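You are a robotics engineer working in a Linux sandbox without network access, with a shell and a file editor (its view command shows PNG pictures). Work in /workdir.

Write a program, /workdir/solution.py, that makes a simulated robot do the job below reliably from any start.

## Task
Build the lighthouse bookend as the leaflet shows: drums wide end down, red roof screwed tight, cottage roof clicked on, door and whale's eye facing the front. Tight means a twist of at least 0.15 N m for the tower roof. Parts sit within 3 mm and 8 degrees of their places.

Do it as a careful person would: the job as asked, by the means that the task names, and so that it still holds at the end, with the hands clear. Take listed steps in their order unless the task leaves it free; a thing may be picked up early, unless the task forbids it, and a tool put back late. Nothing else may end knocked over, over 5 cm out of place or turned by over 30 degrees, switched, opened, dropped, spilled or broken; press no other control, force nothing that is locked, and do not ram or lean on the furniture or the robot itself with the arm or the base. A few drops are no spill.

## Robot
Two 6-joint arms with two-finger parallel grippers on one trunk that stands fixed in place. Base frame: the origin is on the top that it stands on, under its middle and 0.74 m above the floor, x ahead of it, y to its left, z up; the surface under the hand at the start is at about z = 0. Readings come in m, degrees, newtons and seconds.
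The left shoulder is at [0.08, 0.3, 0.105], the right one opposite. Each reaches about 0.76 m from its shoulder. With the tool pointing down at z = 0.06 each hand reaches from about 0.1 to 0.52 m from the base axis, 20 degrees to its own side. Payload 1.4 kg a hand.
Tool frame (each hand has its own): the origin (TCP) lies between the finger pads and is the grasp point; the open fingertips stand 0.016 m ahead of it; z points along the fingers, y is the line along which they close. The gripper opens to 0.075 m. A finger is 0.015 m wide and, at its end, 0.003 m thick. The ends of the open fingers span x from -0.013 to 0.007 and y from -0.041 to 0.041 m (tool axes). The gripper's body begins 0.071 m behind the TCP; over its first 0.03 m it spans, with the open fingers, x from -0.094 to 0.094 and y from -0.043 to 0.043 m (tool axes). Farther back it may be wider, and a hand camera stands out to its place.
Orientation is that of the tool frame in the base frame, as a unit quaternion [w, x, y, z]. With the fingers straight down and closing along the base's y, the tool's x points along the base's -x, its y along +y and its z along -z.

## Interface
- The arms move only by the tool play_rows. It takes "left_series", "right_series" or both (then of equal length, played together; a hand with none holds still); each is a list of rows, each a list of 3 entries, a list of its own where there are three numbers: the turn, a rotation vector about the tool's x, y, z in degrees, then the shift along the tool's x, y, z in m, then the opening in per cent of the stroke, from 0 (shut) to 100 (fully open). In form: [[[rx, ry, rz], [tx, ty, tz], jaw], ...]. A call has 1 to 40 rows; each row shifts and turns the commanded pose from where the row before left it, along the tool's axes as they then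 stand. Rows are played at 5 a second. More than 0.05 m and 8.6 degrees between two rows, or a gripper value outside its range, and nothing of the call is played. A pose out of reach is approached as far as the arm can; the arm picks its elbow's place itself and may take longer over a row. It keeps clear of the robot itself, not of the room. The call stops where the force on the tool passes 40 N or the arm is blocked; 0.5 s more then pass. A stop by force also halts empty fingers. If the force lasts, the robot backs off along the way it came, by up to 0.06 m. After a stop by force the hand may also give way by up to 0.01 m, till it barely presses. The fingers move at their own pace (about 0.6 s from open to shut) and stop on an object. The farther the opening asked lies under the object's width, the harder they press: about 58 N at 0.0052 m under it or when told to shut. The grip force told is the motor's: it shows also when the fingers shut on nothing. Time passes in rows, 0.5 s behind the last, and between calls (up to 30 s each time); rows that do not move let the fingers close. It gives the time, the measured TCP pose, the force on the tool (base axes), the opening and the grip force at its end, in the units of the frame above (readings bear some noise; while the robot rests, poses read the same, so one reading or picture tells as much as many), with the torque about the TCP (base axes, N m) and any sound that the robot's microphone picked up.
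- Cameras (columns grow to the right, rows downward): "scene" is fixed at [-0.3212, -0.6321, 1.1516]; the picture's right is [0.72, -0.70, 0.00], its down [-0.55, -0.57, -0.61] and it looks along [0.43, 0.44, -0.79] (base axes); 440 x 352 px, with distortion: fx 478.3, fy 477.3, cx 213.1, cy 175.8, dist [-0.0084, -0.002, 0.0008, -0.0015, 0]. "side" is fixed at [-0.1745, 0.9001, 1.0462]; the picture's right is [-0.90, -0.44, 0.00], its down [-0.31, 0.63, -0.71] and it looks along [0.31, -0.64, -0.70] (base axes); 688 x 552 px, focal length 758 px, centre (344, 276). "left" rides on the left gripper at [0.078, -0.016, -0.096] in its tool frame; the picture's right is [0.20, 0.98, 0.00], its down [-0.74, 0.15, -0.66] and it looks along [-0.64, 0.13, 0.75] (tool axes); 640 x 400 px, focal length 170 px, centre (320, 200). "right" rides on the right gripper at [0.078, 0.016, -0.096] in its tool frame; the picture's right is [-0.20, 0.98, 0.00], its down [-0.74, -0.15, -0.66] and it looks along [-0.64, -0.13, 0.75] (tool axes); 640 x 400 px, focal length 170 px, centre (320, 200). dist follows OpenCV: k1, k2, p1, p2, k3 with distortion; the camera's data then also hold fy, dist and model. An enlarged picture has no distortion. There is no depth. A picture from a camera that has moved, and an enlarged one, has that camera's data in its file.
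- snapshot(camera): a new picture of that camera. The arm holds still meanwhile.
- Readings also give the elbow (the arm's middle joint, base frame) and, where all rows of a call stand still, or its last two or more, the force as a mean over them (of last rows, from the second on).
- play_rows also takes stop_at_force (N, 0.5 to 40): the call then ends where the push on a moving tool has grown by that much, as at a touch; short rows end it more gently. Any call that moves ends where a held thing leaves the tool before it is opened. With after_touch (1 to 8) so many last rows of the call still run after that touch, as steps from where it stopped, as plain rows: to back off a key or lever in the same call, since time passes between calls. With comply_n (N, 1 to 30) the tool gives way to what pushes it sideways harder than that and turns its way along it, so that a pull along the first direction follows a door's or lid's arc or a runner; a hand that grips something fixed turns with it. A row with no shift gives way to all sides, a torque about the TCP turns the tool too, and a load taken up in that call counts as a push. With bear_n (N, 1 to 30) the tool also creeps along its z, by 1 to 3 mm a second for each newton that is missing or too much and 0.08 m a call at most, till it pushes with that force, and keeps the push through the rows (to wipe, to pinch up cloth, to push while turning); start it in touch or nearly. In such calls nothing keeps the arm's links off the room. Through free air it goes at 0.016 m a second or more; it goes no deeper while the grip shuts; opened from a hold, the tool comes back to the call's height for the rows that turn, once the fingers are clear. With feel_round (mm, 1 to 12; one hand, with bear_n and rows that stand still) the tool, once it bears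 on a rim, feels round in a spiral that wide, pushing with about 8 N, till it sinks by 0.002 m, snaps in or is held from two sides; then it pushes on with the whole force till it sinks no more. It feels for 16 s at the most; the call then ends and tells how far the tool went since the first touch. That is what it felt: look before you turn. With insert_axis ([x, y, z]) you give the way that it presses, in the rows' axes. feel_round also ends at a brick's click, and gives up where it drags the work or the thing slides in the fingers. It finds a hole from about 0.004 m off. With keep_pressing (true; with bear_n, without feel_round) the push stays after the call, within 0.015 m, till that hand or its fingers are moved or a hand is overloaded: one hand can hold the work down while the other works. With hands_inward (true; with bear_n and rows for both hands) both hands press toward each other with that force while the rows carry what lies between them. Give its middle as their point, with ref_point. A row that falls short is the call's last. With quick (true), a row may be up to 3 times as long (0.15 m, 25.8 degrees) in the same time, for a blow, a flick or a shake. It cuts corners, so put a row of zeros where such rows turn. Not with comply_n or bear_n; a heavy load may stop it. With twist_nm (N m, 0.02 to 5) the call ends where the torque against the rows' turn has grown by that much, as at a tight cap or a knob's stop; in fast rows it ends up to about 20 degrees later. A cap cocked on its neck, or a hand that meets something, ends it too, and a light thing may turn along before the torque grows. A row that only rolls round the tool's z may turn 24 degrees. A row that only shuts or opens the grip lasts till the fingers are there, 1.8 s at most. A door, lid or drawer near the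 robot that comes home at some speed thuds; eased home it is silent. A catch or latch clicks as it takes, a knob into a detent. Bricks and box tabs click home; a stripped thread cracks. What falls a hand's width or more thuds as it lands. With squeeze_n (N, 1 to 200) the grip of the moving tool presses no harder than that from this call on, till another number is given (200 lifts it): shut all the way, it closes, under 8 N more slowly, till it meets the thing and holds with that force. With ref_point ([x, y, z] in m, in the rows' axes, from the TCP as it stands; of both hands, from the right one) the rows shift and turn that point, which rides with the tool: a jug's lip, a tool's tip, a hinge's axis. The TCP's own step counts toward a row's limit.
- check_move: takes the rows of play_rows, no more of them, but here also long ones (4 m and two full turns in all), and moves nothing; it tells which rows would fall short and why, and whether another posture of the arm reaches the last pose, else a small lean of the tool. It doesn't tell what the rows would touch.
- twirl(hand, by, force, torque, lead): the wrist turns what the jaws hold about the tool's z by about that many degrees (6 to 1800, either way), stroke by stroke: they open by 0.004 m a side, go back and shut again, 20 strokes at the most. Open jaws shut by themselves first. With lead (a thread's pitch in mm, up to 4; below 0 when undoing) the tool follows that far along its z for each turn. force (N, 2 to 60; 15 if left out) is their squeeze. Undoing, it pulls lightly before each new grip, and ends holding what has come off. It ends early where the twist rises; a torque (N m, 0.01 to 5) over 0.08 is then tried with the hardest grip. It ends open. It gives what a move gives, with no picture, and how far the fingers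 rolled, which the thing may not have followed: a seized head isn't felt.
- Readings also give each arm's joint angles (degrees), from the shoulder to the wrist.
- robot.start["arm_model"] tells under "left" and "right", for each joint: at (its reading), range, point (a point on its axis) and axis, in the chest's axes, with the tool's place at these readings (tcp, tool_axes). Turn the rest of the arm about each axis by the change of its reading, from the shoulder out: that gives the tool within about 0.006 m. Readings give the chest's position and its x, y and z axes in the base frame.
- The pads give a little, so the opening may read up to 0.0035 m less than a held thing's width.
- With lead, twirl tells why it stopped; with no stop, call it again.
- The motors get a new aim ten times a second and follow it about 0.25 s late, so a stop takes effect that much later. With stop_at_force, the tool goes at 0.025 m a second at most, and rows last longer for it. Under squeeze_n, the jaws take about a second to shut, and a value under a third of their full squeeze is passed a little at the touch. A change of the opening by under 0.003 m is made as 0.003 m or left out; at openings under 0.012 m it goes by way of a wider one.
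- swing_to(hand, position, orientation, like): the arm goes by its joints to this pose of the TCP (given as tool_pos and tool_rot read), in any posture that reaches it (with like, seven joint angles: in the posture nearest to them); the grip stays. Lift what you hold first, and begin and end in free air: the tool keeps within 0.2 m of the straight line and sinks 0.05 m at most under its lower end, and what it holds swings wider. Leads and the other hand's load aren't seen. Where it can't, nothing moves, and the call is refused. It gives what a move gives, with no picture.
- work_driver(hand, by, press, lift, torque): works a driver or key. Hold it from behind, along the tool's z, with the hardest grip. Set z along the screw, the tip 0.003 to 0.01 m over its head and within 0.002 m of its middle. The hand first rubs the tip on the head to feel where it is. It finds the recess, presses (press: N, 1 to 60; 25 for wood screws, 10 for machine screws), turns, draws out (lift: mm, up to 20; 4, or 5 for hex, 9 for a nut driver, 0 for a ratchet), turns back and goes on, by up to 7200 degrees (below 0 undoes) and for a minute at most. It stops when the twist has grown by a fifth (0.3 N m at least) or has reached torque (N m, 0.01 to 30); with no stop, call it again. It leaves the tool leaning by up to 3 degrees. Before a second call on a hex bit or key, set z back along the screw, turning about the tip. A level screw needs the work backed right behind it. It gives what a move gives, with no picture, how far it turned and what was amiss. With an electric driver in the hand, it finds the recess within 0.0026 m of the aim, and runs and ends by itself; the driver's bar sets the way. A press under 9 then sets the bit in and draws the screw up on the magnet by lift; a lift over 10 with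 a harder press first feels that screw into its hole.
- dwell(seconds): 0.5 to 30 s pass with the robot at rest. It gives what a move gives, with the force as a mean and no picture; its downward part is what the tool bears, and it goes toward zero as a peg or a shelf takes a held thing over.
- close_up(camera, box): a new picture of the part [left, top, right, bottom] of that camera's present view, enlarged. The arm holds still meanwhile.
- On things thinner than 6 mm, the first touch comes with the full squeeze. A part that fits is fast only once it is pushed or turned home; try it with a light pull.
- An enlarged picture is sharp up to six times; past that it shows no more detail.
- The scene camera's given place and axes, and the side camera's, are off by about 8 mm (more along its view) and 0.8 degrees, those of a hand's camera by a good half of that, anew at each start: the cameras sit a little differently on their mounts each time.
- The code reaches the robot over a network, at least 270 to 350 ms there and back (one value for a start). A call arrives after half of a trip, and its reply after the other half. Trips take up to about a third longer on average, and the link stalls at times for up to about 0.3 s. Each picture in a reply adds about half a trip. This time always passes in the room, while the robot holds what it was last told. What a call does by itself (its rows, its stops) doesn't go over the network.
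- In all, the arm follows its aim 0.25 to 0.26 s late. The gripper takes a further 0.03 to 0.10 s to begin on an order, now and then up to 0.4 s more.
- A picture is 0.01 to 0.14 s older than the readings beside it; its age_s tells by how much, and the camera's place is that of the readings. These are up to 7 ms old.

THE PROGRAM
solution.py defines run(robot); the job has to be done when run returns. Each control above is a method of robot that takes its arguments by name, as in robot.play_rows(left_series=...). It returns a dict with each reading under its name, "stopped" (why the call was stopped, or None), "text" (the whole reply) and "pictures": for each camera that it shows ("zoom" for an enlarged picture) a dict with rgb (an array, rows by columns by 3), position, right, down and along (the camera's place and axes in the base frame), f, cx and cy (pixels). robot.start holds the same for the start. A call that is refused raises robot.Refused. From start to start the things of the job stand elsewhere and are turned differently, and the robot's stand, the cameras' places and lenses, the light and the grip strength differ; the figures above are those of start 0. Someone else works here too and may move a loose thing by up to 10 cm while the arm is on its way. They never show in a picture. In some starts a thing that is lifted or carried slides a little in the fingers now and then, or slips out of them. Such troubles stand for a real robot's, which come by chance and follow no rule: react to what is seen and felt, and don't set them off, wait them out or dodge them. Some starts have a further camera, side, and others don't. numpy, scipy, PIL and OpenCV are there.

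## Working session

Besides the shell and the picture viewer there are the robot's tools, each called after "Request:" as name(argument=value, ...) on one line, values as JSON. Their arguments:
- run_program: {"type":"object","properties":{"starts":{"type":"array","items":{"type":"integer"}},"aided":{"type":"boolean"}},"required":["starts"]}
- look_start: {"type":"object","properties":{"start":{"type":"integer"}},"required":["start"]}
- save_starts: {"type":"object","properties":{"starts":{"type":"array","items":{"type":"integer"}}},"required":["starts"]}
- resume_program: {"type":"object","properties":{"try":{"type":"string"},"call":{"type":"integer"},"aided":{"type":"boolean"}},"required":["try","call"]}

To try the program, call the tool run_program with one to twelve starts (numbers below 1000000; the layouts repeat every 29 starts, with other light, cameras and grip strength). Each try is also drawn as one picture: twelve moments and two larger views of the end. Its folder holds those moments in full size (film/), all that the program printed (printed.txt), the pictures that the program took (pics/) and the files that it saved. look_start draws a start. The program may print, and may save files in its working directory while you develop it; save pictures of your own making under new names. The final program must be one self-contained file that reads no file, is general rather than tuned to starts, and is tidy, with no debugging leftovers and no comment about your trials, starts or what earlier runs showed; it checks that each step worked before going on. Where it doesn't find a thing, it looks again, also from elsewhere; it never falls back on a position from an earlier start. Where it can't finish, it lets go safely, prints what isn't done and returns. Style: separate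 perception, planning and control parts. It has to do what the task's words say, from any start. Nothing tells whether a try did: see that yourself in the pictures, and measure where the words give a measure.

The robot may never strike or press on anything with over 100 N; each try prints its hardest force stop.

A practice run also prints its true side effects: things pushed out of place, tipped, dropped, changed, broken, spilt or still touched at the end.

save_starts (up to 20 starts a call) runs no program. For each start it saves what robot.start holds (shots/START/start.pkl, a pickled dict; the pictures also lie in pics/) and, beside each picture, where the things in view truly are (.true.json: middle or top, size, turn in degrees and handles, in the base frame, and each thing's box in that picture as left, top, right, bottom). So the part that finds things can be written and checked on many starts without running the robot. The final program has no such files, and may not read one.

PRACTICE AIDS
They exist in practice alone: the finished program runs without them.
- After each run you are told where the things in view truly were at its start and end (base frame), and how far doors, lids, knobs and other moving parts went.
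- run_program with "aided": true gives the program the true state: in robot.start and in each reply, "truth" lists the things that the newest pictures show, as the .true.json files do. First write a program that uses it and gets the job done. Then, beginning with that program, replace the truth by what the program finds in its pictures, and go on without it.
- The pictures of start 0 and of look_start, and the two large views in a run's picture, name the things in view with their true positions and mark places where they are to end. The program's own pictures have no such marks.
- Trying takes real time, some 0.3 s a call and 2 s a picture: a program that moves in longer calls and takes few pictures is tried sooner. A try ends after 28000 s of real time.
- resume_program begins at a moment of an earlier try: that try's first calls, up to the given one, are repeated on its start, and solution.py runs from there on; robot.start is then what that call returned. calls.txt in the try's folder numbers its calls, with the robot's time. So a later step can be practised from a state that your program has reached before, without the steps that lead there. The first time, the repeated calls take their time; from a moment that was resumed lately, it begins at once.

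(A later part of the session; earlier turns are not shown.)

```bash
cd /workdir && cat src/plan.py
```

```text
from scene import *
from collections import namedtuple
from heapq import heappop, heappush
from itertools import product
from operator import itemgetter
from scipy.spatial import cKDTree

STEPS = 24
STEP = 2 * np.pi / STEPS
LEANS = np.radians(np.arange(-35, 41, 5))
PAD = np.array([0, 0, 0.010])
TRAVEL = np.radians([0, -25, 10, 84, 0, 0])
PARKED = {'left': TRAVEL + [1.05, 0, 0, 0, 0, 0], 'right': TRAVEL - [1.05, 0, 0, 0, 0, 0]}
RESTING = {hand: chain(other, PARKED[other])[0][:2] for hand, other in (HANDS, HANDS[::-1])}
OPEN, LIFT, HOVER = 0.075, 0.05, 0.025

Grasp = namedtuple('Grasp', 'hand lean step')
Leg = namedtuple('Leg', 'cost grasp goal')


def grip_pose(part, lean, step):
    """The tool's pose in the part's frame, with the pads on the part's axis."""
    R = tool_rot(step * STEP, lean)
    drop = -((finger_shape(0).points - PAD) @ R[2]).min()
    return pose(R, (part.tips + drop) * UP - R @ PAD)


def opening(part, step):
    return min(OPEN, part.width(step * STEP) + 0.019)


def threading_height(part):
    """How far above its seat a part is clear of what it is to go on or in."""
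    if part in (*RINGS, TOWER_ROOF):
        return ROD_TOP - part.seat[2, 3]
    return {WHALE: 0.012, COTTAGE: 0.011, COTTAGE_ROOF: 0.0065}[part]


def release_height(part, T):
    """How far above its seat a part is let go, which the tool at T would seat: the rod must stay short of the palm."""
    return max(0.0, ROD_TOP - T[2, 3] - 0.054 / max(-T[2, 2], 0.5)) if part in RINGS else 0.0


class Body:
    """Convex solids, for distances to points."""

    def __init__(self, solids):
        self.planes = np.vstack([solid.planes for solid in solids]).astype(np.float32)
        self.firsts = np.cumsum([0] + [len(solid.planes) for solid in solids[:-1]])
        self.points = np.vstack([solid.points for solid in solids])
        self.low, self.high = self.points.min(0) - 0.04, self.points.max(0) + 0.04

    def distance(self, T, points):
        """The least distance of the points from the body at pose T, up to 0.04 m."""
        local = (points - T[:3, 3]) @ T[:3, :3]
        local = local[((local > self.low) & (local < self.high)).all(1)].astype(np.float32)
        if not len(local):
            return 0.04
        heights = self.planes[:, :3] @ local.T + self.planes[:, 3:]
        return min(0.04, min(part.max(0).min() for part in np.split(heights, self.firsts[1:])))


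@lru_cache(maxsize=None)
def hand_body(hand, gap_mm, camera=0.03):
    """The fingers, the palm, the motor, and the camera on its stalk; `camera` is half its width with a margin."""
    y = -0.018 if hand == 'left' else 0.018
    stalk = [(x, b + dy, z + dz) for x, b, z in ((-0.017, 0, -0.124), (0.085, y, -0.105))
             for dy in (-0.005, 0.005) for dz in (-0.005, 0.005)]
    return Body([*finger_shape(gap_mm).solids, box((-0.096, 0.007), (-0.043, 0.043), (-0.095, -0.064), 'black'),
                 lathe([(0.032, -0.23), (0.032, -0.09)], 'black', (-0.044, 0), 8), Solid(stalk, 'black'),
                 box((0.072, 0.098), (y - camera, y + camera), (-0.119, -0.091), 'black')])


@lru_cache(maxsize=None)
def part_body(part):
    return Body([Solid(part.shape.points, 'plain', edges=False) if part.turns
                 else lathe([(part.radius, 0), (part.radius, part.height)], 'plain', sides=12)])


@lru_cache(maxsize=None)
def skin(part):
    """Points all over a part's surface, about 5 mm apart."""
    points = []
    for solid in part.shape.solids:
        low, high = solid.points.min(0), solid.points.max(0)
        if (high - low).min() > 0.001:
            grid = np.meshgrid(*[np.linspace(a, b, int((b - a) / 0.006) + 2) for a, b in zip(low, high)])
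            grid = np.stack(grid, -1).reshape(-1, 3)
            heights = grid @ solid.planes[:, :3].T + solid.planes[:, 3]
            height, face = heights.max(1), heights.argmax(1)
            points.append((grid - height[:, None] * solid.planes[face, :3])[np.abs(height) < 0.003])
    return np.vstack(points)


def segment_distance(points, a, b):
    run = np.subtract(b, a)
    offset = points - a
    return np.linalg.norm(offset - np.clip(offset @ run / (run @ run), 0, 1)[:, None] * run, axis=1).min()


class Space:
    """What a hand has to keep clear of: the known things but the given ones, the ground and the robot itself."""

    def __init__(self, scene, but=()):
        self.errors = {hand: scene.calibration.errors(hand) for hand in HANDS}
        heights = scene.ground.heights()
        cells = at_height(GROUND, heights)
        self.rims = cells[(heights > 0) & (heights < 0.015)]
        self.things = np.vstack([cells[::2, ::2][heights[::2, ::2] >= 0.015],
                                 *[apply(T, skin(part)) for part, T in scene.poses.items() if part not in but]])

    def around(self, place, radius=0.26):
        near = copy(self)
        near.things, near.rims = (points[np.linalg.norm(points[:, :2] - place[:2], axis=1) < radius]
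                                  for points in (self.things, self.rims))
        return near

    def strain(self, hand, q):
        """A cost for joints near their limits and for a hand near the robot itself; inf where the arm can't go."""
        if margin(q) < 0.04:
            return np.inf
        offsets, shift, _ = self.errors[hand]
        read = ik(hand, moved(fk(hand, q - offsets), -shift))
        slack, bend = min(margin(q), margin(read)), min(q[2], read[2])
        if slack < 0.04 or bend < -1.15:
            return np.inf
        (shoulder, elbow, _, _), T = chain(hand, q)
        points = apply(T, hand_body(hand, 66, 0.014).points)
        own = min(*[segment_distance(points, root * [1, 1, 0], root + 0.02 * UP) - 0.068 for root in ROOT.values()],
                  segment_distance(points, shoulder, elbow) - 0.055, segment_distance(points, [0, 0, 0], UP) - 0.078,
                  segment_distance(points, *RESTING[hand]) - 0.07)
        if own < -0.012:
            return np.inf
        return max(0, 1 - slack / 0.2) ** 2 + 2.5 * max(0, 1 - own / 0.035) ** 2 + max(0, -0.75 - bend) * 2

    def clearance(self, hand, T, gap, held=None):
        clear = hand_body(hand, round(gap / MM)).distance(T, self.things)
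        return min(clear, part_body(held[0]).distance(T @ held[1], self.things)) if held else clear

    def cost(self, hand, T, gap, rise):
        """A cost for working with the hand at this pose and up to `rise` above it."""
        cost = 0.0
        for height in (rise, 0.0):
            cost = max(cost, self.strain(hand, ik(hand, raised(T, height))))
            if cost == np.inf:
                return cost
        body = hand_body(hand, round(gap / MM))
        clear = min(self.clearance(hand, raised(T, height), gap) for height in (0.0, rise / 2, rise))
        behind = apply(T, body.points[body.points[:, 2] < -0.03])[:, 2].min() - 0.008
        if min(clear, behind) < 0.002:
            return np.inf
        rims = max(0.0, body.distance(T, self.rims))
        return cost + 3 * max(0, 1 - min(clear, behind) / 0.018) ** 2 + 3.5 * max(0, 1 - rims / 0.01) ** 2


def posture_cost(hand, T):
    """Prefers a slight lean, with the hand in line with its arm."""
    turn = np.arctan2(*(T[:2, 3] - ROOT[hand][:2])[::-1]) - yaw_of(T) + np.pi
    return 0.6 * (-T[2, 0] - 0.2) ** 2 + 0.08 * (1 - np.cos(turn))


class Planner:
    """Chooses how each part is taken, carried and set down."""

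    def __init__(self, scene):
        self.scene = scene
        self.failed = []

    def space_at(self, part, P, on_base):
        """The things round a part at pose P. On the rod, the rod and the tower belong to the work."""
        if not on_base or part.turns:
            return Space(self.scene, but=[part]).around(P[:3, 3])
        space = Space(self.scene, but=[part, BASE, *RINGS]).around(P[:3, 3])
        space.things = np.vstack([space.things, apply(self.scene.poses[BASE], skin(BASE)[skin(BASE)[:, 0] < -0.09])])
        return space

    def cost(self, space, hand, part, T, gap, on_base):
        """The cost of taking or setting down a part with the tool at T."""
        low = release_height(part, T) if on_base else 0.0
        top = threading_height(part) + HOVER if on_base else LIFT
        return (space.cost(hand, raised(T, low), gap - 0.008 * on_base, top - low) + posture_cost(hand, T)
                + sum(repetition(F, T) for who, F in self.failed if who == hand))

    def costs(self, part, P, on_base, any_way=False):
        """For a part at pose P, the cost of each hand, lean and heading."""
        table, space = np.full((len(HANDS), len(LEANS), STEPS), np.inf), self.space_at(part, P, on_base)
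        for h, l, step in np.ndindex(table.shape):
            if HANDS[h] in self.scene.calibrated and (any_way or part.width(step * STEP)):
                gap = opening(part, 0 if any_way else step)
                table[h, l, step] = self.cost(space, HANDS[h], part, P @ grip_pose(part, LEANS[l], step), gap, on_base)
        return table

    def best_turn(self, hand, P, gap, on_base, any_way=False):
        """The cheapest way round to set the held part down at P: its cost and the part's pose."""
        part, grasp = self.scene.held[hand]
        space = self.space_at(part, P, on_base)
        goals = [P @ pose(rot_z(step * STEP)) for step in (range(STEPS) if any_way else part.symmetry(STEPS))]
        return min(((self.cost(space, hand, part, goal @ inv(grasp), gap, on_base), goal) for goal in goals), key=itemgetter(0))

    def spots(self, part):
        """Free places, well apart and within reach, where a part may be set down on its way."""
        room, level = self.scene.ground.room()
        taken = np.vstack([apply(T, skin(other))[::7, :2] for other, T in self.scene.poses.items() if other is not part])
        room = np.minimum(room, cKDTree(taken).query(GROUND)[0])
        reach = np.array([np.linalg.norm(GROUND - ROOT[hand][:2], axis=2) for hand in HANDS])
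        found = []
        for badness in (np.abs(reach - 0.33).max(0), np.abs(reach[0] - 0.33), np.abs(reach[1] - 0.33)):
            score = np.where((room > part.radius + 0.022) & (GROUND[..., 0] > 0.13), np.minimum(room, 0.07) - 0.25 * badness, -1)
            for _ in range(3):
                for spot in found:
                    score[np.linalg.norm(GROUND - spot[:2], axis=2) < 0.07] = -1
                cell = np.unravel_index(score.argmax(), score.shape)
                if score[cell] > -1:
                    found.append(np.array([*GROUND[cell], level[cell]]))
        return found

    def seat(self, part):
        return self.scene.poses[BASE] @ part.seat

    def next_leg(self, part):
        """The best way to take the part now, and where to: its seat, or a spot from which the seat can be reached."""
        P, seat = self.scene.poses[part], self.seat(part)
        take, put = self.costs(part, P, False), self.costs(part, seat, True)
        best = best_leg(take, put, seat, part.symmetry(STEPS))
        if best.cost > 2.0:
            ways = np.array([0.0 if part.width(step * STEP) else np.inf for step in range(STEPS)])
            for spot in self.spots(part):
                stop = self.costs(part, pose(None, spot), False, any_way=True)
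                for turn in range(STEPS if part.turns else 1):
                    there = np.roll(stop, -turn, 2) + ways
                    first = best_leg(take, there, upright(*spot, turn * STEP), part.symmetry(STEPS))
                    cost = first.cost + best_leg(there, put, seat, part.symmetry(STEPS)).cost + 1.2
                    if cost < best.cost:
                        best = first._replace(cost=cost)
        return best if best.cost < np.inf else None

    def resting_place(self, hand, gap):
        """Where to set down a held part that cannot be put on its seat with this grip, or None."""
        part, _ = self.scene.held[hand]
        options = [self.best_turn(hand, pose(None, spot), gap, False, any_way=True) for spot in self.spots(part)]
        cost, goal = min(options, key=itemgetter(0), default=(np.inf, None))
        return goal if cost < np.inf else None

    def overlook(self, hand, q):
        """A posture on the way to q in which the hand is still higher than all on the table."""
        for share in np.linspace(0, 1, 11):
            if apply(fk(hand, drawn(q, share)), hand_body(hand, 66).points)[:, 2].min() > ROD_TOP + 0.04:
                break
        return drawn(q, share)

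    def vantages(self, place):
        """Hands and postures that show a place from near by and from several sides, the easiest first."""
        space, found = Space(self.scene), []
        for hand, step in product(self.scene.calibrated, range(0, STEPS, 3)):
            poses = [pose(tool_rot(step * STEP, lean), place + rot_z(step * STEP) @ [0.02, 0, height])
                     for lean in (0.0, 0.25, 0.5) for height in (0.1, 0.19)]
            found.append(min(((space.cost(hand, T, OPEN, 0.01) + posture_cost(hand, T) + T[2, 3], hand, ik(hand, T))
                              for T in poses), key=itemgetter(0)))
        return [(hand, q) for cost, hand, q in sorted(found, key=itemgetter(0)) if cost < 1.0]

    def stroke(self, P):
        """The best hand and lean for screwing the roof at P, with the widest sweep of headings that it can make."""
        table = self.costs(TOWER_ROOF, P, True)
        options = []
        for h, l, first in np.ndindex(table.shape):
            for count in range(4, 11):
                worst = table[h, l, np.arange(first, first + count + 1) % STEPS].max()
                options.append((worst + 6 / count, Grasp(HANDS[h], LEANS[l], first + count), count * STEP))
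        return min(options, key=itemgetter(0))

    def routes(self, hand, start, goal, gap):
        """Ways from one posture to another, more or less drawn up towards the travel posture; the best first."""
        space, held = Space(self.scene), self.scene.held.get(hand)

        def room(q):
            (_, _, forearm, wrist), T = chain(hand, q)
            arm = min(0.04, segment_distance(space.things, forearm, wrist) - 0.04)
            return min(space.clearance(hand, T, gap, held), arm, T[2, 3] - 0.02) - 0.02 * (space.strain(hand, q) == np.inf)

        def lifted(q, height):
            higher = ik(hand, raised(fk(hand, q), height))
            return q if margin(higher) < 0.1 else higher

        def exits(q):
            return [[q], *[[q, lifted(q, 0.04), drawn(lifted(q, 0.04), share)] for share in (0.0, 0.5, 1.0)]]

        def crowding(route):
            cost, along, total = 0.0, 0.0, route_length(route)
            for a, b in zip(route, route[1:]):
                length = route_length([a, b])
                for share in np.linspace(0, 1, int(length / 0.02) + 2)[1:]:
                    here = along + share * length
                    needed = min(0.03, ends[0] + 0.15 * here, ends[1] + 0.15 * (total - here)) - 0.002
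                    cost += 300 * max(0.0, needed - room(a + share * (b - a)))
                along += length
            return cost

        ends, routes = (room(start), room(goal)), [out + back[::-1] for out in exits(start) for back in exits(goal)]
        queue = sorted((route_length(route), k, False) for k, route in enumerate(routes))
        while queue:
            cost, k, weighed = heappop(queue)
            if weighed:
                yield routes[k][1:]
            else:
                heappush(queue, (cost + crowding(routes[k]), k, True))


def survey_postures(hand, turns):
    """Travel postures for these azimuths and rolls of the left arm (degrees), mirrored for the right one."""
    return [TRAVEL + np.radians([azimuth, 0, 0, 0, 0, roll]) * (1 if hand == 'left' else -1) for azimuth, roll in turns]


def drawn(q, share):
    """A posture drawn up by this share towards the travel posture."""
    return q + share * (TRAVEL - q) * [0, 1, 1, 1, 1, 0]


def repetition(A, B):
    """A cost for trying the tool's pose B after A has failed: for being the same pose, and for the same finger places."""
    tips = np.linalg.norm(apply(inv(A) @ B, PAD) - PAD) + 0.03 * np.linalg.norm(np.cross(A[:3, 1], B[:3, 1]))
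    return 1.5 * np.exp(-(pose_gap(A, B) / 0.018) ** 2) + 1.5 * np.exp(-(tips / 0.012) ** 2)


def route_length(route):
    return float(np.linalg.norm(np.diff(route, axis=0) * [0.35, 0.35, 0.3, 0.2, 0.2, 0.1], axis=1).sum())


def best_leg(take, put, goal, shifts):
    """The cheapest pair of taking and putting with one hand and lean; `shifts` are the part's equivalent turns."""
    total = np.array([take + np.roll(put, -shift, 2) for shift in shifts])
    s, h, l, step = np.unravel_index(total.argmin(), total.shape)
    return Leg(total.min(), Grasp(HANDS[h], LEANS[l], int(step)), goal @ pose(rot_z(shifts[s] * STEP)))
```

```bash
cd /workdir && cat src/scene.py
```

```text
from calib import *
from log import *  # DEV
from scipy.ndimage import binary_fill_holes, binary_opening, distance_transform_edt, label

CELL = 0.005
GROUND = np.stack(np.meshgrid(np.arange(-0.02, 0.7, CELL), np.arange(-0.66, 0.86, CELL), indexing='ij'), -1)


def at_height(xy, z):
    return np.concatenate([xy, np.broadcast_to(z, xy.shape[:-1])[..., None]], -1)


def best_fit(fits):
    return max(fits, key=lambda fit: fit.quality, default=Fit(np.eye(4)))


def merit_of(fit):
    """How much a sighting is worth: near ones count for more, and ones that tell which way round the part is."""
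    return fit.quality - 0.6 * np.linalg.norm(fit.T[:3, 3]) - 0.3 * (not fit.sure)


def polish(fit_from, starts, shift, turn, enough=0.85):
    """The best fit from these starts and, failing a good one, from poses round the best."""
    best = Fit(starts[0]) if starts else Fit(np.eye(4))
    for T in starts:
        if best.quality < enough:
            best = best_fit([best, fit_from(T)])
    centre = best.T
    for k, angle in enumerate(np.array([0, 4, 2, 6, 1, 5, 3, 7]) * np.pi / 4):
        if shift and 0.25 < best.quality < enough:
            start = centre @ upright(shift * np.cos(angle), shift * np.sin(angle), 0, turn * (k % 3 - 1))
            best = best_fit([best, fit_from(start)])
    return best


def door_side(T, picture, others):
    """The cottage's pose or that pose turned half round, whichever has the door where the picture shows it.

    Gives None where the picture shows neither long wall well enough to tell."""
    facing = T if inv(T)[1, 3] < 0 else T @ pose(rot_z(np.pi))
    marks = apply(facing, [(x, -0.016, z) for x in (-0.013, -0.002, 0.002, 0.013) for z in (0.013, 0.017)])
    uv = picture.project(marks)
    shown = picture.inside(uv) & (cast_all(others, unit(marks))[0] > np.linalg.norm(marks, axis=1))
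    if shown.sum() < 4 or unit(marks.mean(0)) @ facing[:3, 1] < 0.17:
        return None
    white = picture.likeness(uv[shown], MAT['white']).mean()
    return facing if white < 0.3 else facing @ pose(rot_z(np.pi)) if white > 0.6 else None


class View:
    """What one hand's camera shows while the arm rests: the whole picture, and close-ups on demand."""

    def __init__(self, robot, hand, gap, scene):
        self.robot, self.hand, self.scene = robot, hand, scene
        self.fingers, self.base = finger_shape(round(gap / MM)), None
        data = robot.snapshot(camera=hand)['pictures'][hand]
        if hand not in scene.tints:
            scene.tints[hand] = table_tint(data['rgb'][:240, :, :3].astype(np.float32))
        self.wide = self.picture(data)
        axes = Rotation.from_matrix(np.array([data['right'], data['down'], data['along']]).T).as_matrix()
        self.reading = pose(axes, data['position']) @ inv(camera_mount(hand))
        record(self, gap)  # DEV

    def picture(self, data):
        return Picture(data['rgb'][..., :3], data['f'], [data['cx'] - 0.5, data['cy'] - 0.5], self.scene.tints[self.hand])

    @property
    def camera(self):
        return self.scene.calibration.camera(self.hand, self.reading)

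    @property
    def tool(self):
        """The tool's pose in the camera."""
        return inv(self.scene.calibration.mount(self.hand))

    def shows(self, T, point, border=6):
        seen = apply(T, point)
        return bool(seen[2] > 0.03 and self.wide.inside(self.wide.project(seen), border))

    def zoom(self, seen, margin):
        """A close-up of these points (in the camera's axes) with a margin in metres round them."""
        uv = np.clip(self.wide.project(seen), 0, self.wide.size)
        span = np.ptp(uv, axis=0) + 2 * margin * self.wide.f / max(np.median(seen[:, 2]), 0.05)
        size = np.rint(self.wide.size * np.clip((span / self.wide.size).max(), 1 / 6, 1))
        self.last = self.wide  # DEV
        if size[0] > 0.75 * self.wide.size[0]:
            return self.wide
        corner = np.clip(np.rint((uv.min(0) + uv.max(0) - size) / 2), 0, self.wide.size - size)
        box = [int(v) for v in (*corner, *(corner + size))]
        picture = self.picture(self.robot.close_up(camera=self.hand, box=box)['pictures']['zoom'])
        self.last = picture  # DEV
        return picture

    def own(self, but=()):
        """The fingers and what they hold, posed in the camera."""
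        part, grasp = self.scene.held.get(self.hand, (None, None))
        return [(self.fingers, self.tool)] + ([(part.shape, self.tool @ grasp)] if part and part not in but else [])

    def others(self, but=(), near=None):
        """The fingers and the known things, posed in the camera; with `near`, only parts that lie close to that place."""
        back, things = inv(self.camera), self.own(but)
        for part, T in self.scene.poses.items():
            if part not in but and (near is None or part is BASE or np.linalg.norm(T[:2, 3] - near[:2]) < 0.1):
                things.append((part.shape, back @ T))
        return things


class Ground:
    """Which cells of the table top were seen bare, and which showed something that is no part of the kit."""

    def __init__(self):
        self.votes = np.zeros((3, *GROUND.shape[:2]))

    def see(self, view):
        seen = apply(inv(view.camera), at_height(GROUND, 0.004))
        uv, far = view.wide.project(seen), np.linalg.norm(seen, axis=2)
        shown = view.wide.open_at(uv, view.wide.cover(view.others(), grow=3)) & (seen[..., 2] > 0.03)
        table, tray = (view.wide.likeness(uv[shown], MAT[name]) for name in ('table', 'tray'))
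        self.votes[:, shown] += np.array([table, tray, 1 - np.maximum(table, tray)]) * (0.2 / far[shown]) ** 5

    def share(self, *kinds):
        return self.votes[list(kinds)].sum(0) / (self.votes.sum(0) + 1e-4)

    def trays(self):
        """The cells of the trays' floors, also under what stands on them."""
        floors, count = label(binary_opening(self.share(1) > 0.5, iterations=2))
        mask = np.zeros(floors.shape, np.uint8)
        for k in range(1, count + 1):
            cells = np.argwhere(floors == k)[:, ::-1]
            if len(cells) * CELL ** 2 > 0.03:
                corners = cv2.boxPoints(cv2.minAreaRect(cells.astype(np.float32)))
                cv2.fillConvexPoly(mask, np.rint(corners).astype(np.int32), 1)
        return mask > 0

    def rims(self):
        """The cells just round the trays' floors."""
        outside = CELL * distance_transform_edt(~self.trays())
        return (outside > 0) & (outside < 0.008)

    def heights(self):
        """A guess at the height of the other things: narrow ones are low, wide ones rise like the leaflet."""
        taken = self.share(2) > 0.55
        depth = CELL * distance_transform_edt(binary_fill_holes(binary_opening(taken, iterations=4)) | taken)
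        return np.where(taken | self.rims() | (depth > 0), np.clip(2.0 * (depth - 0.012) * (GROUND[..., 0] > 0.12), 0.014, 0.27), 0.0)

    def room(self):
        """For each cell, how far the bare, level ground reaches round it, and its height."""
        bare = (self.share(0, 1) > 0.5) & ~self.rims()
        return CELL * distance_transform_edt(bare), TRAY_FLOOR * self.trays()


class Scene:
    """What is known of the table top, and the ways of finding it out."""

    def __init__(self):
        self.calibration = Calibration()
        self.ground = Ground()
        self.tints = {}
        self.poses = {}
        self.merit = {}
        self.sightings = {}
        self.unsure = set()
        self.calibrated = set()
        self.held = {}
        self.seated = []

    def set_base(self, T):
        self.poses[BASE] = T
        for part in self.seated:
            self.poses[part] = T @ part.seat

    def set_seated(self, part):
        self.seated.append(part)
        self.set_base(self.poses[BASE])

    def calibrate_fingers(self, view):
        """Finds where the camera sits on the hand from the fingers in its picture."""
        picture = view.zoom(apply(view.tool, [[0.006, -0.05, 0.016], [0.006, 0.05, 0.016], [0.006, 0, -0.035]]), 0.012)
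        ahead = np.array([0, 0, 1.0])
        poses = [pose(None, ahead * d) @ view.tool for d in (-0.01, -0.005, 0, 0.005, 0.01)]
        fit = best_fit(fit_shape(view.fingers, view.tool, spread(*[0.004] * 3, *[0.006] * 3), [picture], 0.005, start=T)
                       for T in search(view.fingers, poses, picture, 0.016, ahead)[:3])
        return fit.found > 0.6 and self.calibration.see_fingers(view.hand, fit)

    def candidates(self, part, view, cover):
        """Places on the table at which the picture has the part's colour with bare ground round it, best first."""
        picture, back, level = view.wide, inv(view.camera), 0.003 + (DECK if part is BASE else part.height / 2)
        places = at_height(GROUND[::1 + (part is BASE), ::1 + (part is BASE)].reshape(-1, 2), level)
        seen = apply(back, places)
        uv = picture.project(seen)
        keep = picture.open_at(uv, cover) & (seen[:, 2] > 0.03) & (np.linalg.norm(seen, axis=1) < 0.75)
        places = places[keep][picture.likeness(uv[keep], *part.colours) > 0.5]
        away = places - view.camera[:3, 3]
        circle = at_height(np.array([(np.cos(a), np.sin(a)) for a in np.arange(12) * np.pi / 6]), 0.0)
        inner, outer = {BASE: (0.035, 0.14), WHALE: (0.01, 0.05)}.get(part, (0.5 * part.radius, 1.3 * part.radius + 0.003))
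        lean = at_height(away[:, :2] / -away[:, 2:] * min(part.height, 0.03) / 2, 0.0)
        stretch = (at_height(unit(away[:, :2]), 0.0) @ circle.T)[..., None] * lean[:, None]
        shares = []
        for ring, materials in ((places[:, None] + inner * circle, part.colours),
                                (places[:, None] + outer * circle + stretch, [MAT['table'], MAT['tray']])):
            uv = picture.project(apply(back, ring))
            shares.append(np.where(picture.open_at(uv, cover), picture.likeness(uv, *materials), 0.45).mean(1))
        score, found = shares[0] ** 2 * (0.2 + 0.8 * shares[1]), []
        score[shares[1] < 0.58 * (part is WHALE)] = 0
        while len(found) < 3 and len(score) and score.max() > 0.3:
            found.append(places[score.argmax()])
            score[np.linalg.norm(places - found[-1], axis=1) < 1.2 * part.radius] = 0
        return found

    def fit_base(self, view, poses, reach, detail):
        """The best fit of the base, with what is built on it, within `reach` of these poses (in the camera)."""
        shape, rodless = built_shape(tuple(self.seated)), built_shape(tuple(self.seated), rod=False)
        others, doubt = view.others(but=[BASE, *self.seated]), self.calibration.doubt(view.hand, view.reading)
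        if reach > 0.02:
            poses = search(shape, poses, view.wide, reach, inv(view.camera)[:3, 2], view.own())[:3]
        pictures = [view.zoom(apply(T, BASE.shape.points), 0.02) for T in poses[:1]]

        def fit_from(T):
            carry = adjoint(inv(T))
            covariance = carry @ doubt @ carry.T + spread(0, 0, 6 * reach, reach, reach, 0)
            rough = fit_shape(rodless, T, covariance, pictures, min(reach, 0.016), others, finish=0.003).T
            return fit_shape(shape, T, covariance, pictures + detail, 0.003, others, start=rough)

        return polish(fit_from, poses, 0.009, 0.0, 0.78)

    def find_base(self, view, detail=()):
        """Looks for the base near its last place and, failing that, all over the picture. `detail` are close-ups."""
        back, calibration = inv(view.camera), self.calibration
        fit = Fit(np.eye(4))
        if BASE in self.poses:
            for reach in (0.008, 0.04):
                if fit.quality < 0.7:
                    fit = best_fit([fit, self.fit_base(view, [back @ self.poses[BASE]], reach, list(detail))])
        if fit.quality < 0.7:
            for place in self.candidates(BASE, view, view.wide.cover(view.own()))[:2]:
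                poses = [back @ upright(*place[:2], 0, yaw) for yaw in np.arange(30) * np.pi / 15]
                fit = best_fit([fit, self.fit_base(view, poses, 0.07, [])])
        world = view.camera @ fit.T
        view.basefit = fit  # DEV
        if fit.quality < 0.62 or fit.count < 80 or world[2, 2] < 0.98 or abs(world[2, 3]) > 0.06:
            return None
        if BASE not in self.poses or not calibration.see_base(view.hand, view.reading, fit):
            if fit.quality < 0.72:
                return None
            log('  base put anew', BASE in self.poses and mm(inv(self.poses[BASE]) @ world))  # DEV
            calibration.put_base(world)
            calibration.see_base(view.hand, view.reading, fit)
        self.calibrated.add(view.hand)
        view.base = fit.T
        self.set_base(calibration.base())
        for part in self.sightings:
            self.poses[part] = self.place_of(part)
        return fit

    def fit_part(self, part, view, place, reach, yaws=None):
        """Fits a part that stands upright within `reach` of a place."""
        back, others = inv(view.camera), view.others(but=[part], near=place)
        if yaws is None or not part.turns:
            yaws = np.arange(24 // part.turns if part.turns else 1) * np.pi / 12
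        poses = [back @ upright(*place, a) for a in yaws]
        picture = view.zoom(apply(poses[0], part.shape.points), reach + 0.005 * bool(part.turns))
        covariance = spread(0.03, 0.03, 0.3 if part.turns else 0.001, 0.02, 0.02, 0.015)

        def fit_from(T):
            fit = fit_shape(part.shape, T, covariance, [picture], 0.005, others)
            world = view.camera @ fit.T
            standing = abs(world[2, 3] - 0.004) < 0.007 + 0.04 * view.camera[2, 3] and world[2, 2] > 0.98
            return fit if standing else Fit(T)

        shapes = [part.shape, WHALE_IN_STAND] if part is WHALE else [part.shape]
        starts = [T for shape in shapes for T in search(shape, poses, picture, reach, back[:3, 2], others)[:3]]
        near = np.linalg.norm(poses[0][:3, 3]) < 0.25
        fit = polish(fit_from, starts, 0.005 * near, 0.12 * bool(part.turns))
        if part is COTTAGE and fit.quality:
            turned = door_side(fit.T, picture, others)
            fit = fit_shape(part.shape, fit.T if turned is None else turned, covariance, [picture], 0.001, others)
            fit.sure = turned is not None
        keep('look ' + part.name, picture, [(part.shape, fit.T), (view.fingers, view.tool)]) if near else 0  # DEV
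        return fit

    def note(self, part, view, fit):
        """Takes a sighting as the part's place, in the old one's stead."""
        T, world = fit.T, view.camera @ fit.T
        if part in self.poses and (part.turns == 2 or not fit.sure):
            change = inv(self.poses[part]) @ world
            T = T @ pose(rot_z(np.pi)) if change[0, 0] < 0 else T
            fit.sure |= part not in self.unsure and np.linalg.norm(change[:2, 3]) < 0.03 and abs(change[0, 0]) > 0.95
        self.unsure = self.unsure - {part} if fit.sure else self.unsure | {part}
        self.sightings[part], self.merit[part] = (view.hand, view.reading, T), merit_of(fit)
        self.poses[part] = self.place_of(part)

    def offer(self, part, view, fit):
        """Notes a sighting unless a better one is known for that part or for that spot."""
        place = (view.camera @ fit.T)[:2, 3]
        rivals = [other for other in self.sightings if other is not part and np.linalg.norm(self.poses[other][:2, 3] - place) < 0.02]
        if fit.quality >= 0.5 and all(self.merit.get(other, -1) < merit_of(fit) for other in [part, *rivals]):
            for other in rivals:
                self.forget(other)
            self.note(part, view, fit)

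    def place_of(self, part):
        """Where a sighting puts the part. From afar its size tells the distance less well than the table's plane."""
        hand, reading, T = self.sightings[part]
        camera = self.calibration.camera(hand, reading)
        eye, middle = camera[:3, 3], apply(camera @ T, part.middle)
        if np.linalg.norm(T[:3, 3]) > 0.25:
            middle = eye + (middle - eye) * (eye[2] - 0.004 - part.middle[2]) / (eye[2] - middle[2])
        return upright(*(middle - part.middle), yaw_of(camera @ T) if part.turns else 0.0)

    def forget(self, part):
        for record in (self.poses, self.merit, self.sightings):
            record.pop(part, None)

    def find_again(self, part, view, reach):
        """Looks closely for a part where it was last seen. Tells whether it is there."""
        P = self.poses[part]
        fit = self.fit_part(part, view, P[:3, 3], reach, yaw_of(P) + np.array([0, -0.25, 0.25]))
        if fit.quality < 0.75 and part.turns:
            fit = best_fit([fit, self.fit_part(part, view, P[:3, 3], reach)])
        log('  look', part.name, fit.quality, fit.sure, mm(inv(P) @ view.camera @ fit.T), tru(part.name))  # DEV
        if fit.quality > 0.6:
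            self.note(part, view, fit)
        return fit.quality > 0.6

    def fit_near(self, part, view, T):
        """Fits a part that lies about at T in the camera, or has slid from there. Gives the fit and the close-up."""
        picture, others = view.zoom(apply(T, part.shape.points), 0.014), view.others(but=[part])
        covariance = spread(0.08, 0.08, 0.08 if part.turns else 0.001, 0.005, 0.005, 0.005)
        fits = [fit_shape(part.shape, T, covariance, [picture], reach, others) for reach in (0.001, 0.004)]
        for wide in (1, 2):
            if max(fit.match for fit in fits) < (0.92 if wide == 1 else 0.55):
                steps, pinch = wide * np.arange(-12, 13), T[:3, :3].T @ view.tool[:3, 1]
                shifts = np.array([(x, 0, z) for x in steps for z in steps]) * 0.00075 @ view.tool[:3, :3].T
                poses = [T @ pose(None, part.middle) @ pose(rot(0.04 * step * pinch)) @ pose(None, -part.middle) for step in steps[5:-5]]
                fits += [fit_shape(part.shape, start, covariance, [picture], 0.001 * wide, others)
                         for start in comb(part.shape, poses, shifts, picture, others)[:4]]
        fit = max(fits, key=lambda fit: fit.match - 3 * pose_gap(T, fit.T))
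        keep('near ' + part.name, picture, [(part.shape, fit.T), (view.fingers, view.tool)])  # DEV
        log('  near', part.name, fit.match, fit.colour, mm(inv(T) @ fit.T))  # DEV
        return fit, picture

    def off_seat(self, part, view):
        """How far a part that should be on its seat is off it, or None where this view doesn't show it there."""
        if view.base is None:
            self.find_base(view)
        if view.base is None or not view.shows(view.base @ part.seat, part.middle):
            log('  SEAT not shown', part.name, view.basefit.quality)  # DEV
            return None
        seat = view.base @ part.seat
        fit, picture = self.fit_near(part, view, seat)
        turned = door_side(fit.T, picture, view.others(but=[part])) if part is COTTAGE else None
        log('  SEAT', part.name, view.basefit.quality, fit.quality, mm(inv(seat) @ fit.T), tru(part.name))  # DEV
        return inv(seat) @ (fit.T if turned is None else turned) if fit.quality > 0.55 else None

    def see_held(self, view):
        """Measures how the part lies in the fingers. Gives the close-up, or None where it doesn't show the part."""
        part, grasp = self.held[view.hand]
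        fit, picture = self.fit_near(part, view, view.tool @ grasp)
        if fit.match < 0.5:
            return None
        self.held[view.hand] = (part, inv(view.tool) @ fit.T)
        return picture

    def find_parts(self, view, parts):
        """Looks for these parts all over the picture."""
        cover = view.wide.cover(view.others(but=PARTS))
        for part in parts:
            if part in self.unsure and part in self.poses and view.shows(inv(view.camera) @ self.poses[part], part.middle):
                fit = self.fit_part(part, view, self.poses[part][:3, 3], 0.015)
                if fit.sure and fit.quality > 0.6:
                    self.note(part, view, fit)
            for place in self.candidates(part, view, cover):
                far = np.linalg.norm(place - view.camera[:3, 3])
                taken = [other for other, T in self.poses.items()
                         if np.linalg.norm(T[:2, 3] - place[:2]) < 0.02 and self.merit.get(other, 0) > 0.45]
                if not taken and self.merit.get(part, -1) < min(0.45, 0.75 - 0.6 * far):
                    reach = 0.03 if part is WHALE else 0.015
                    self.offer(part, view, self.fit_part(part, view, np.array([*place[:2], 0.004]), reach))
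```

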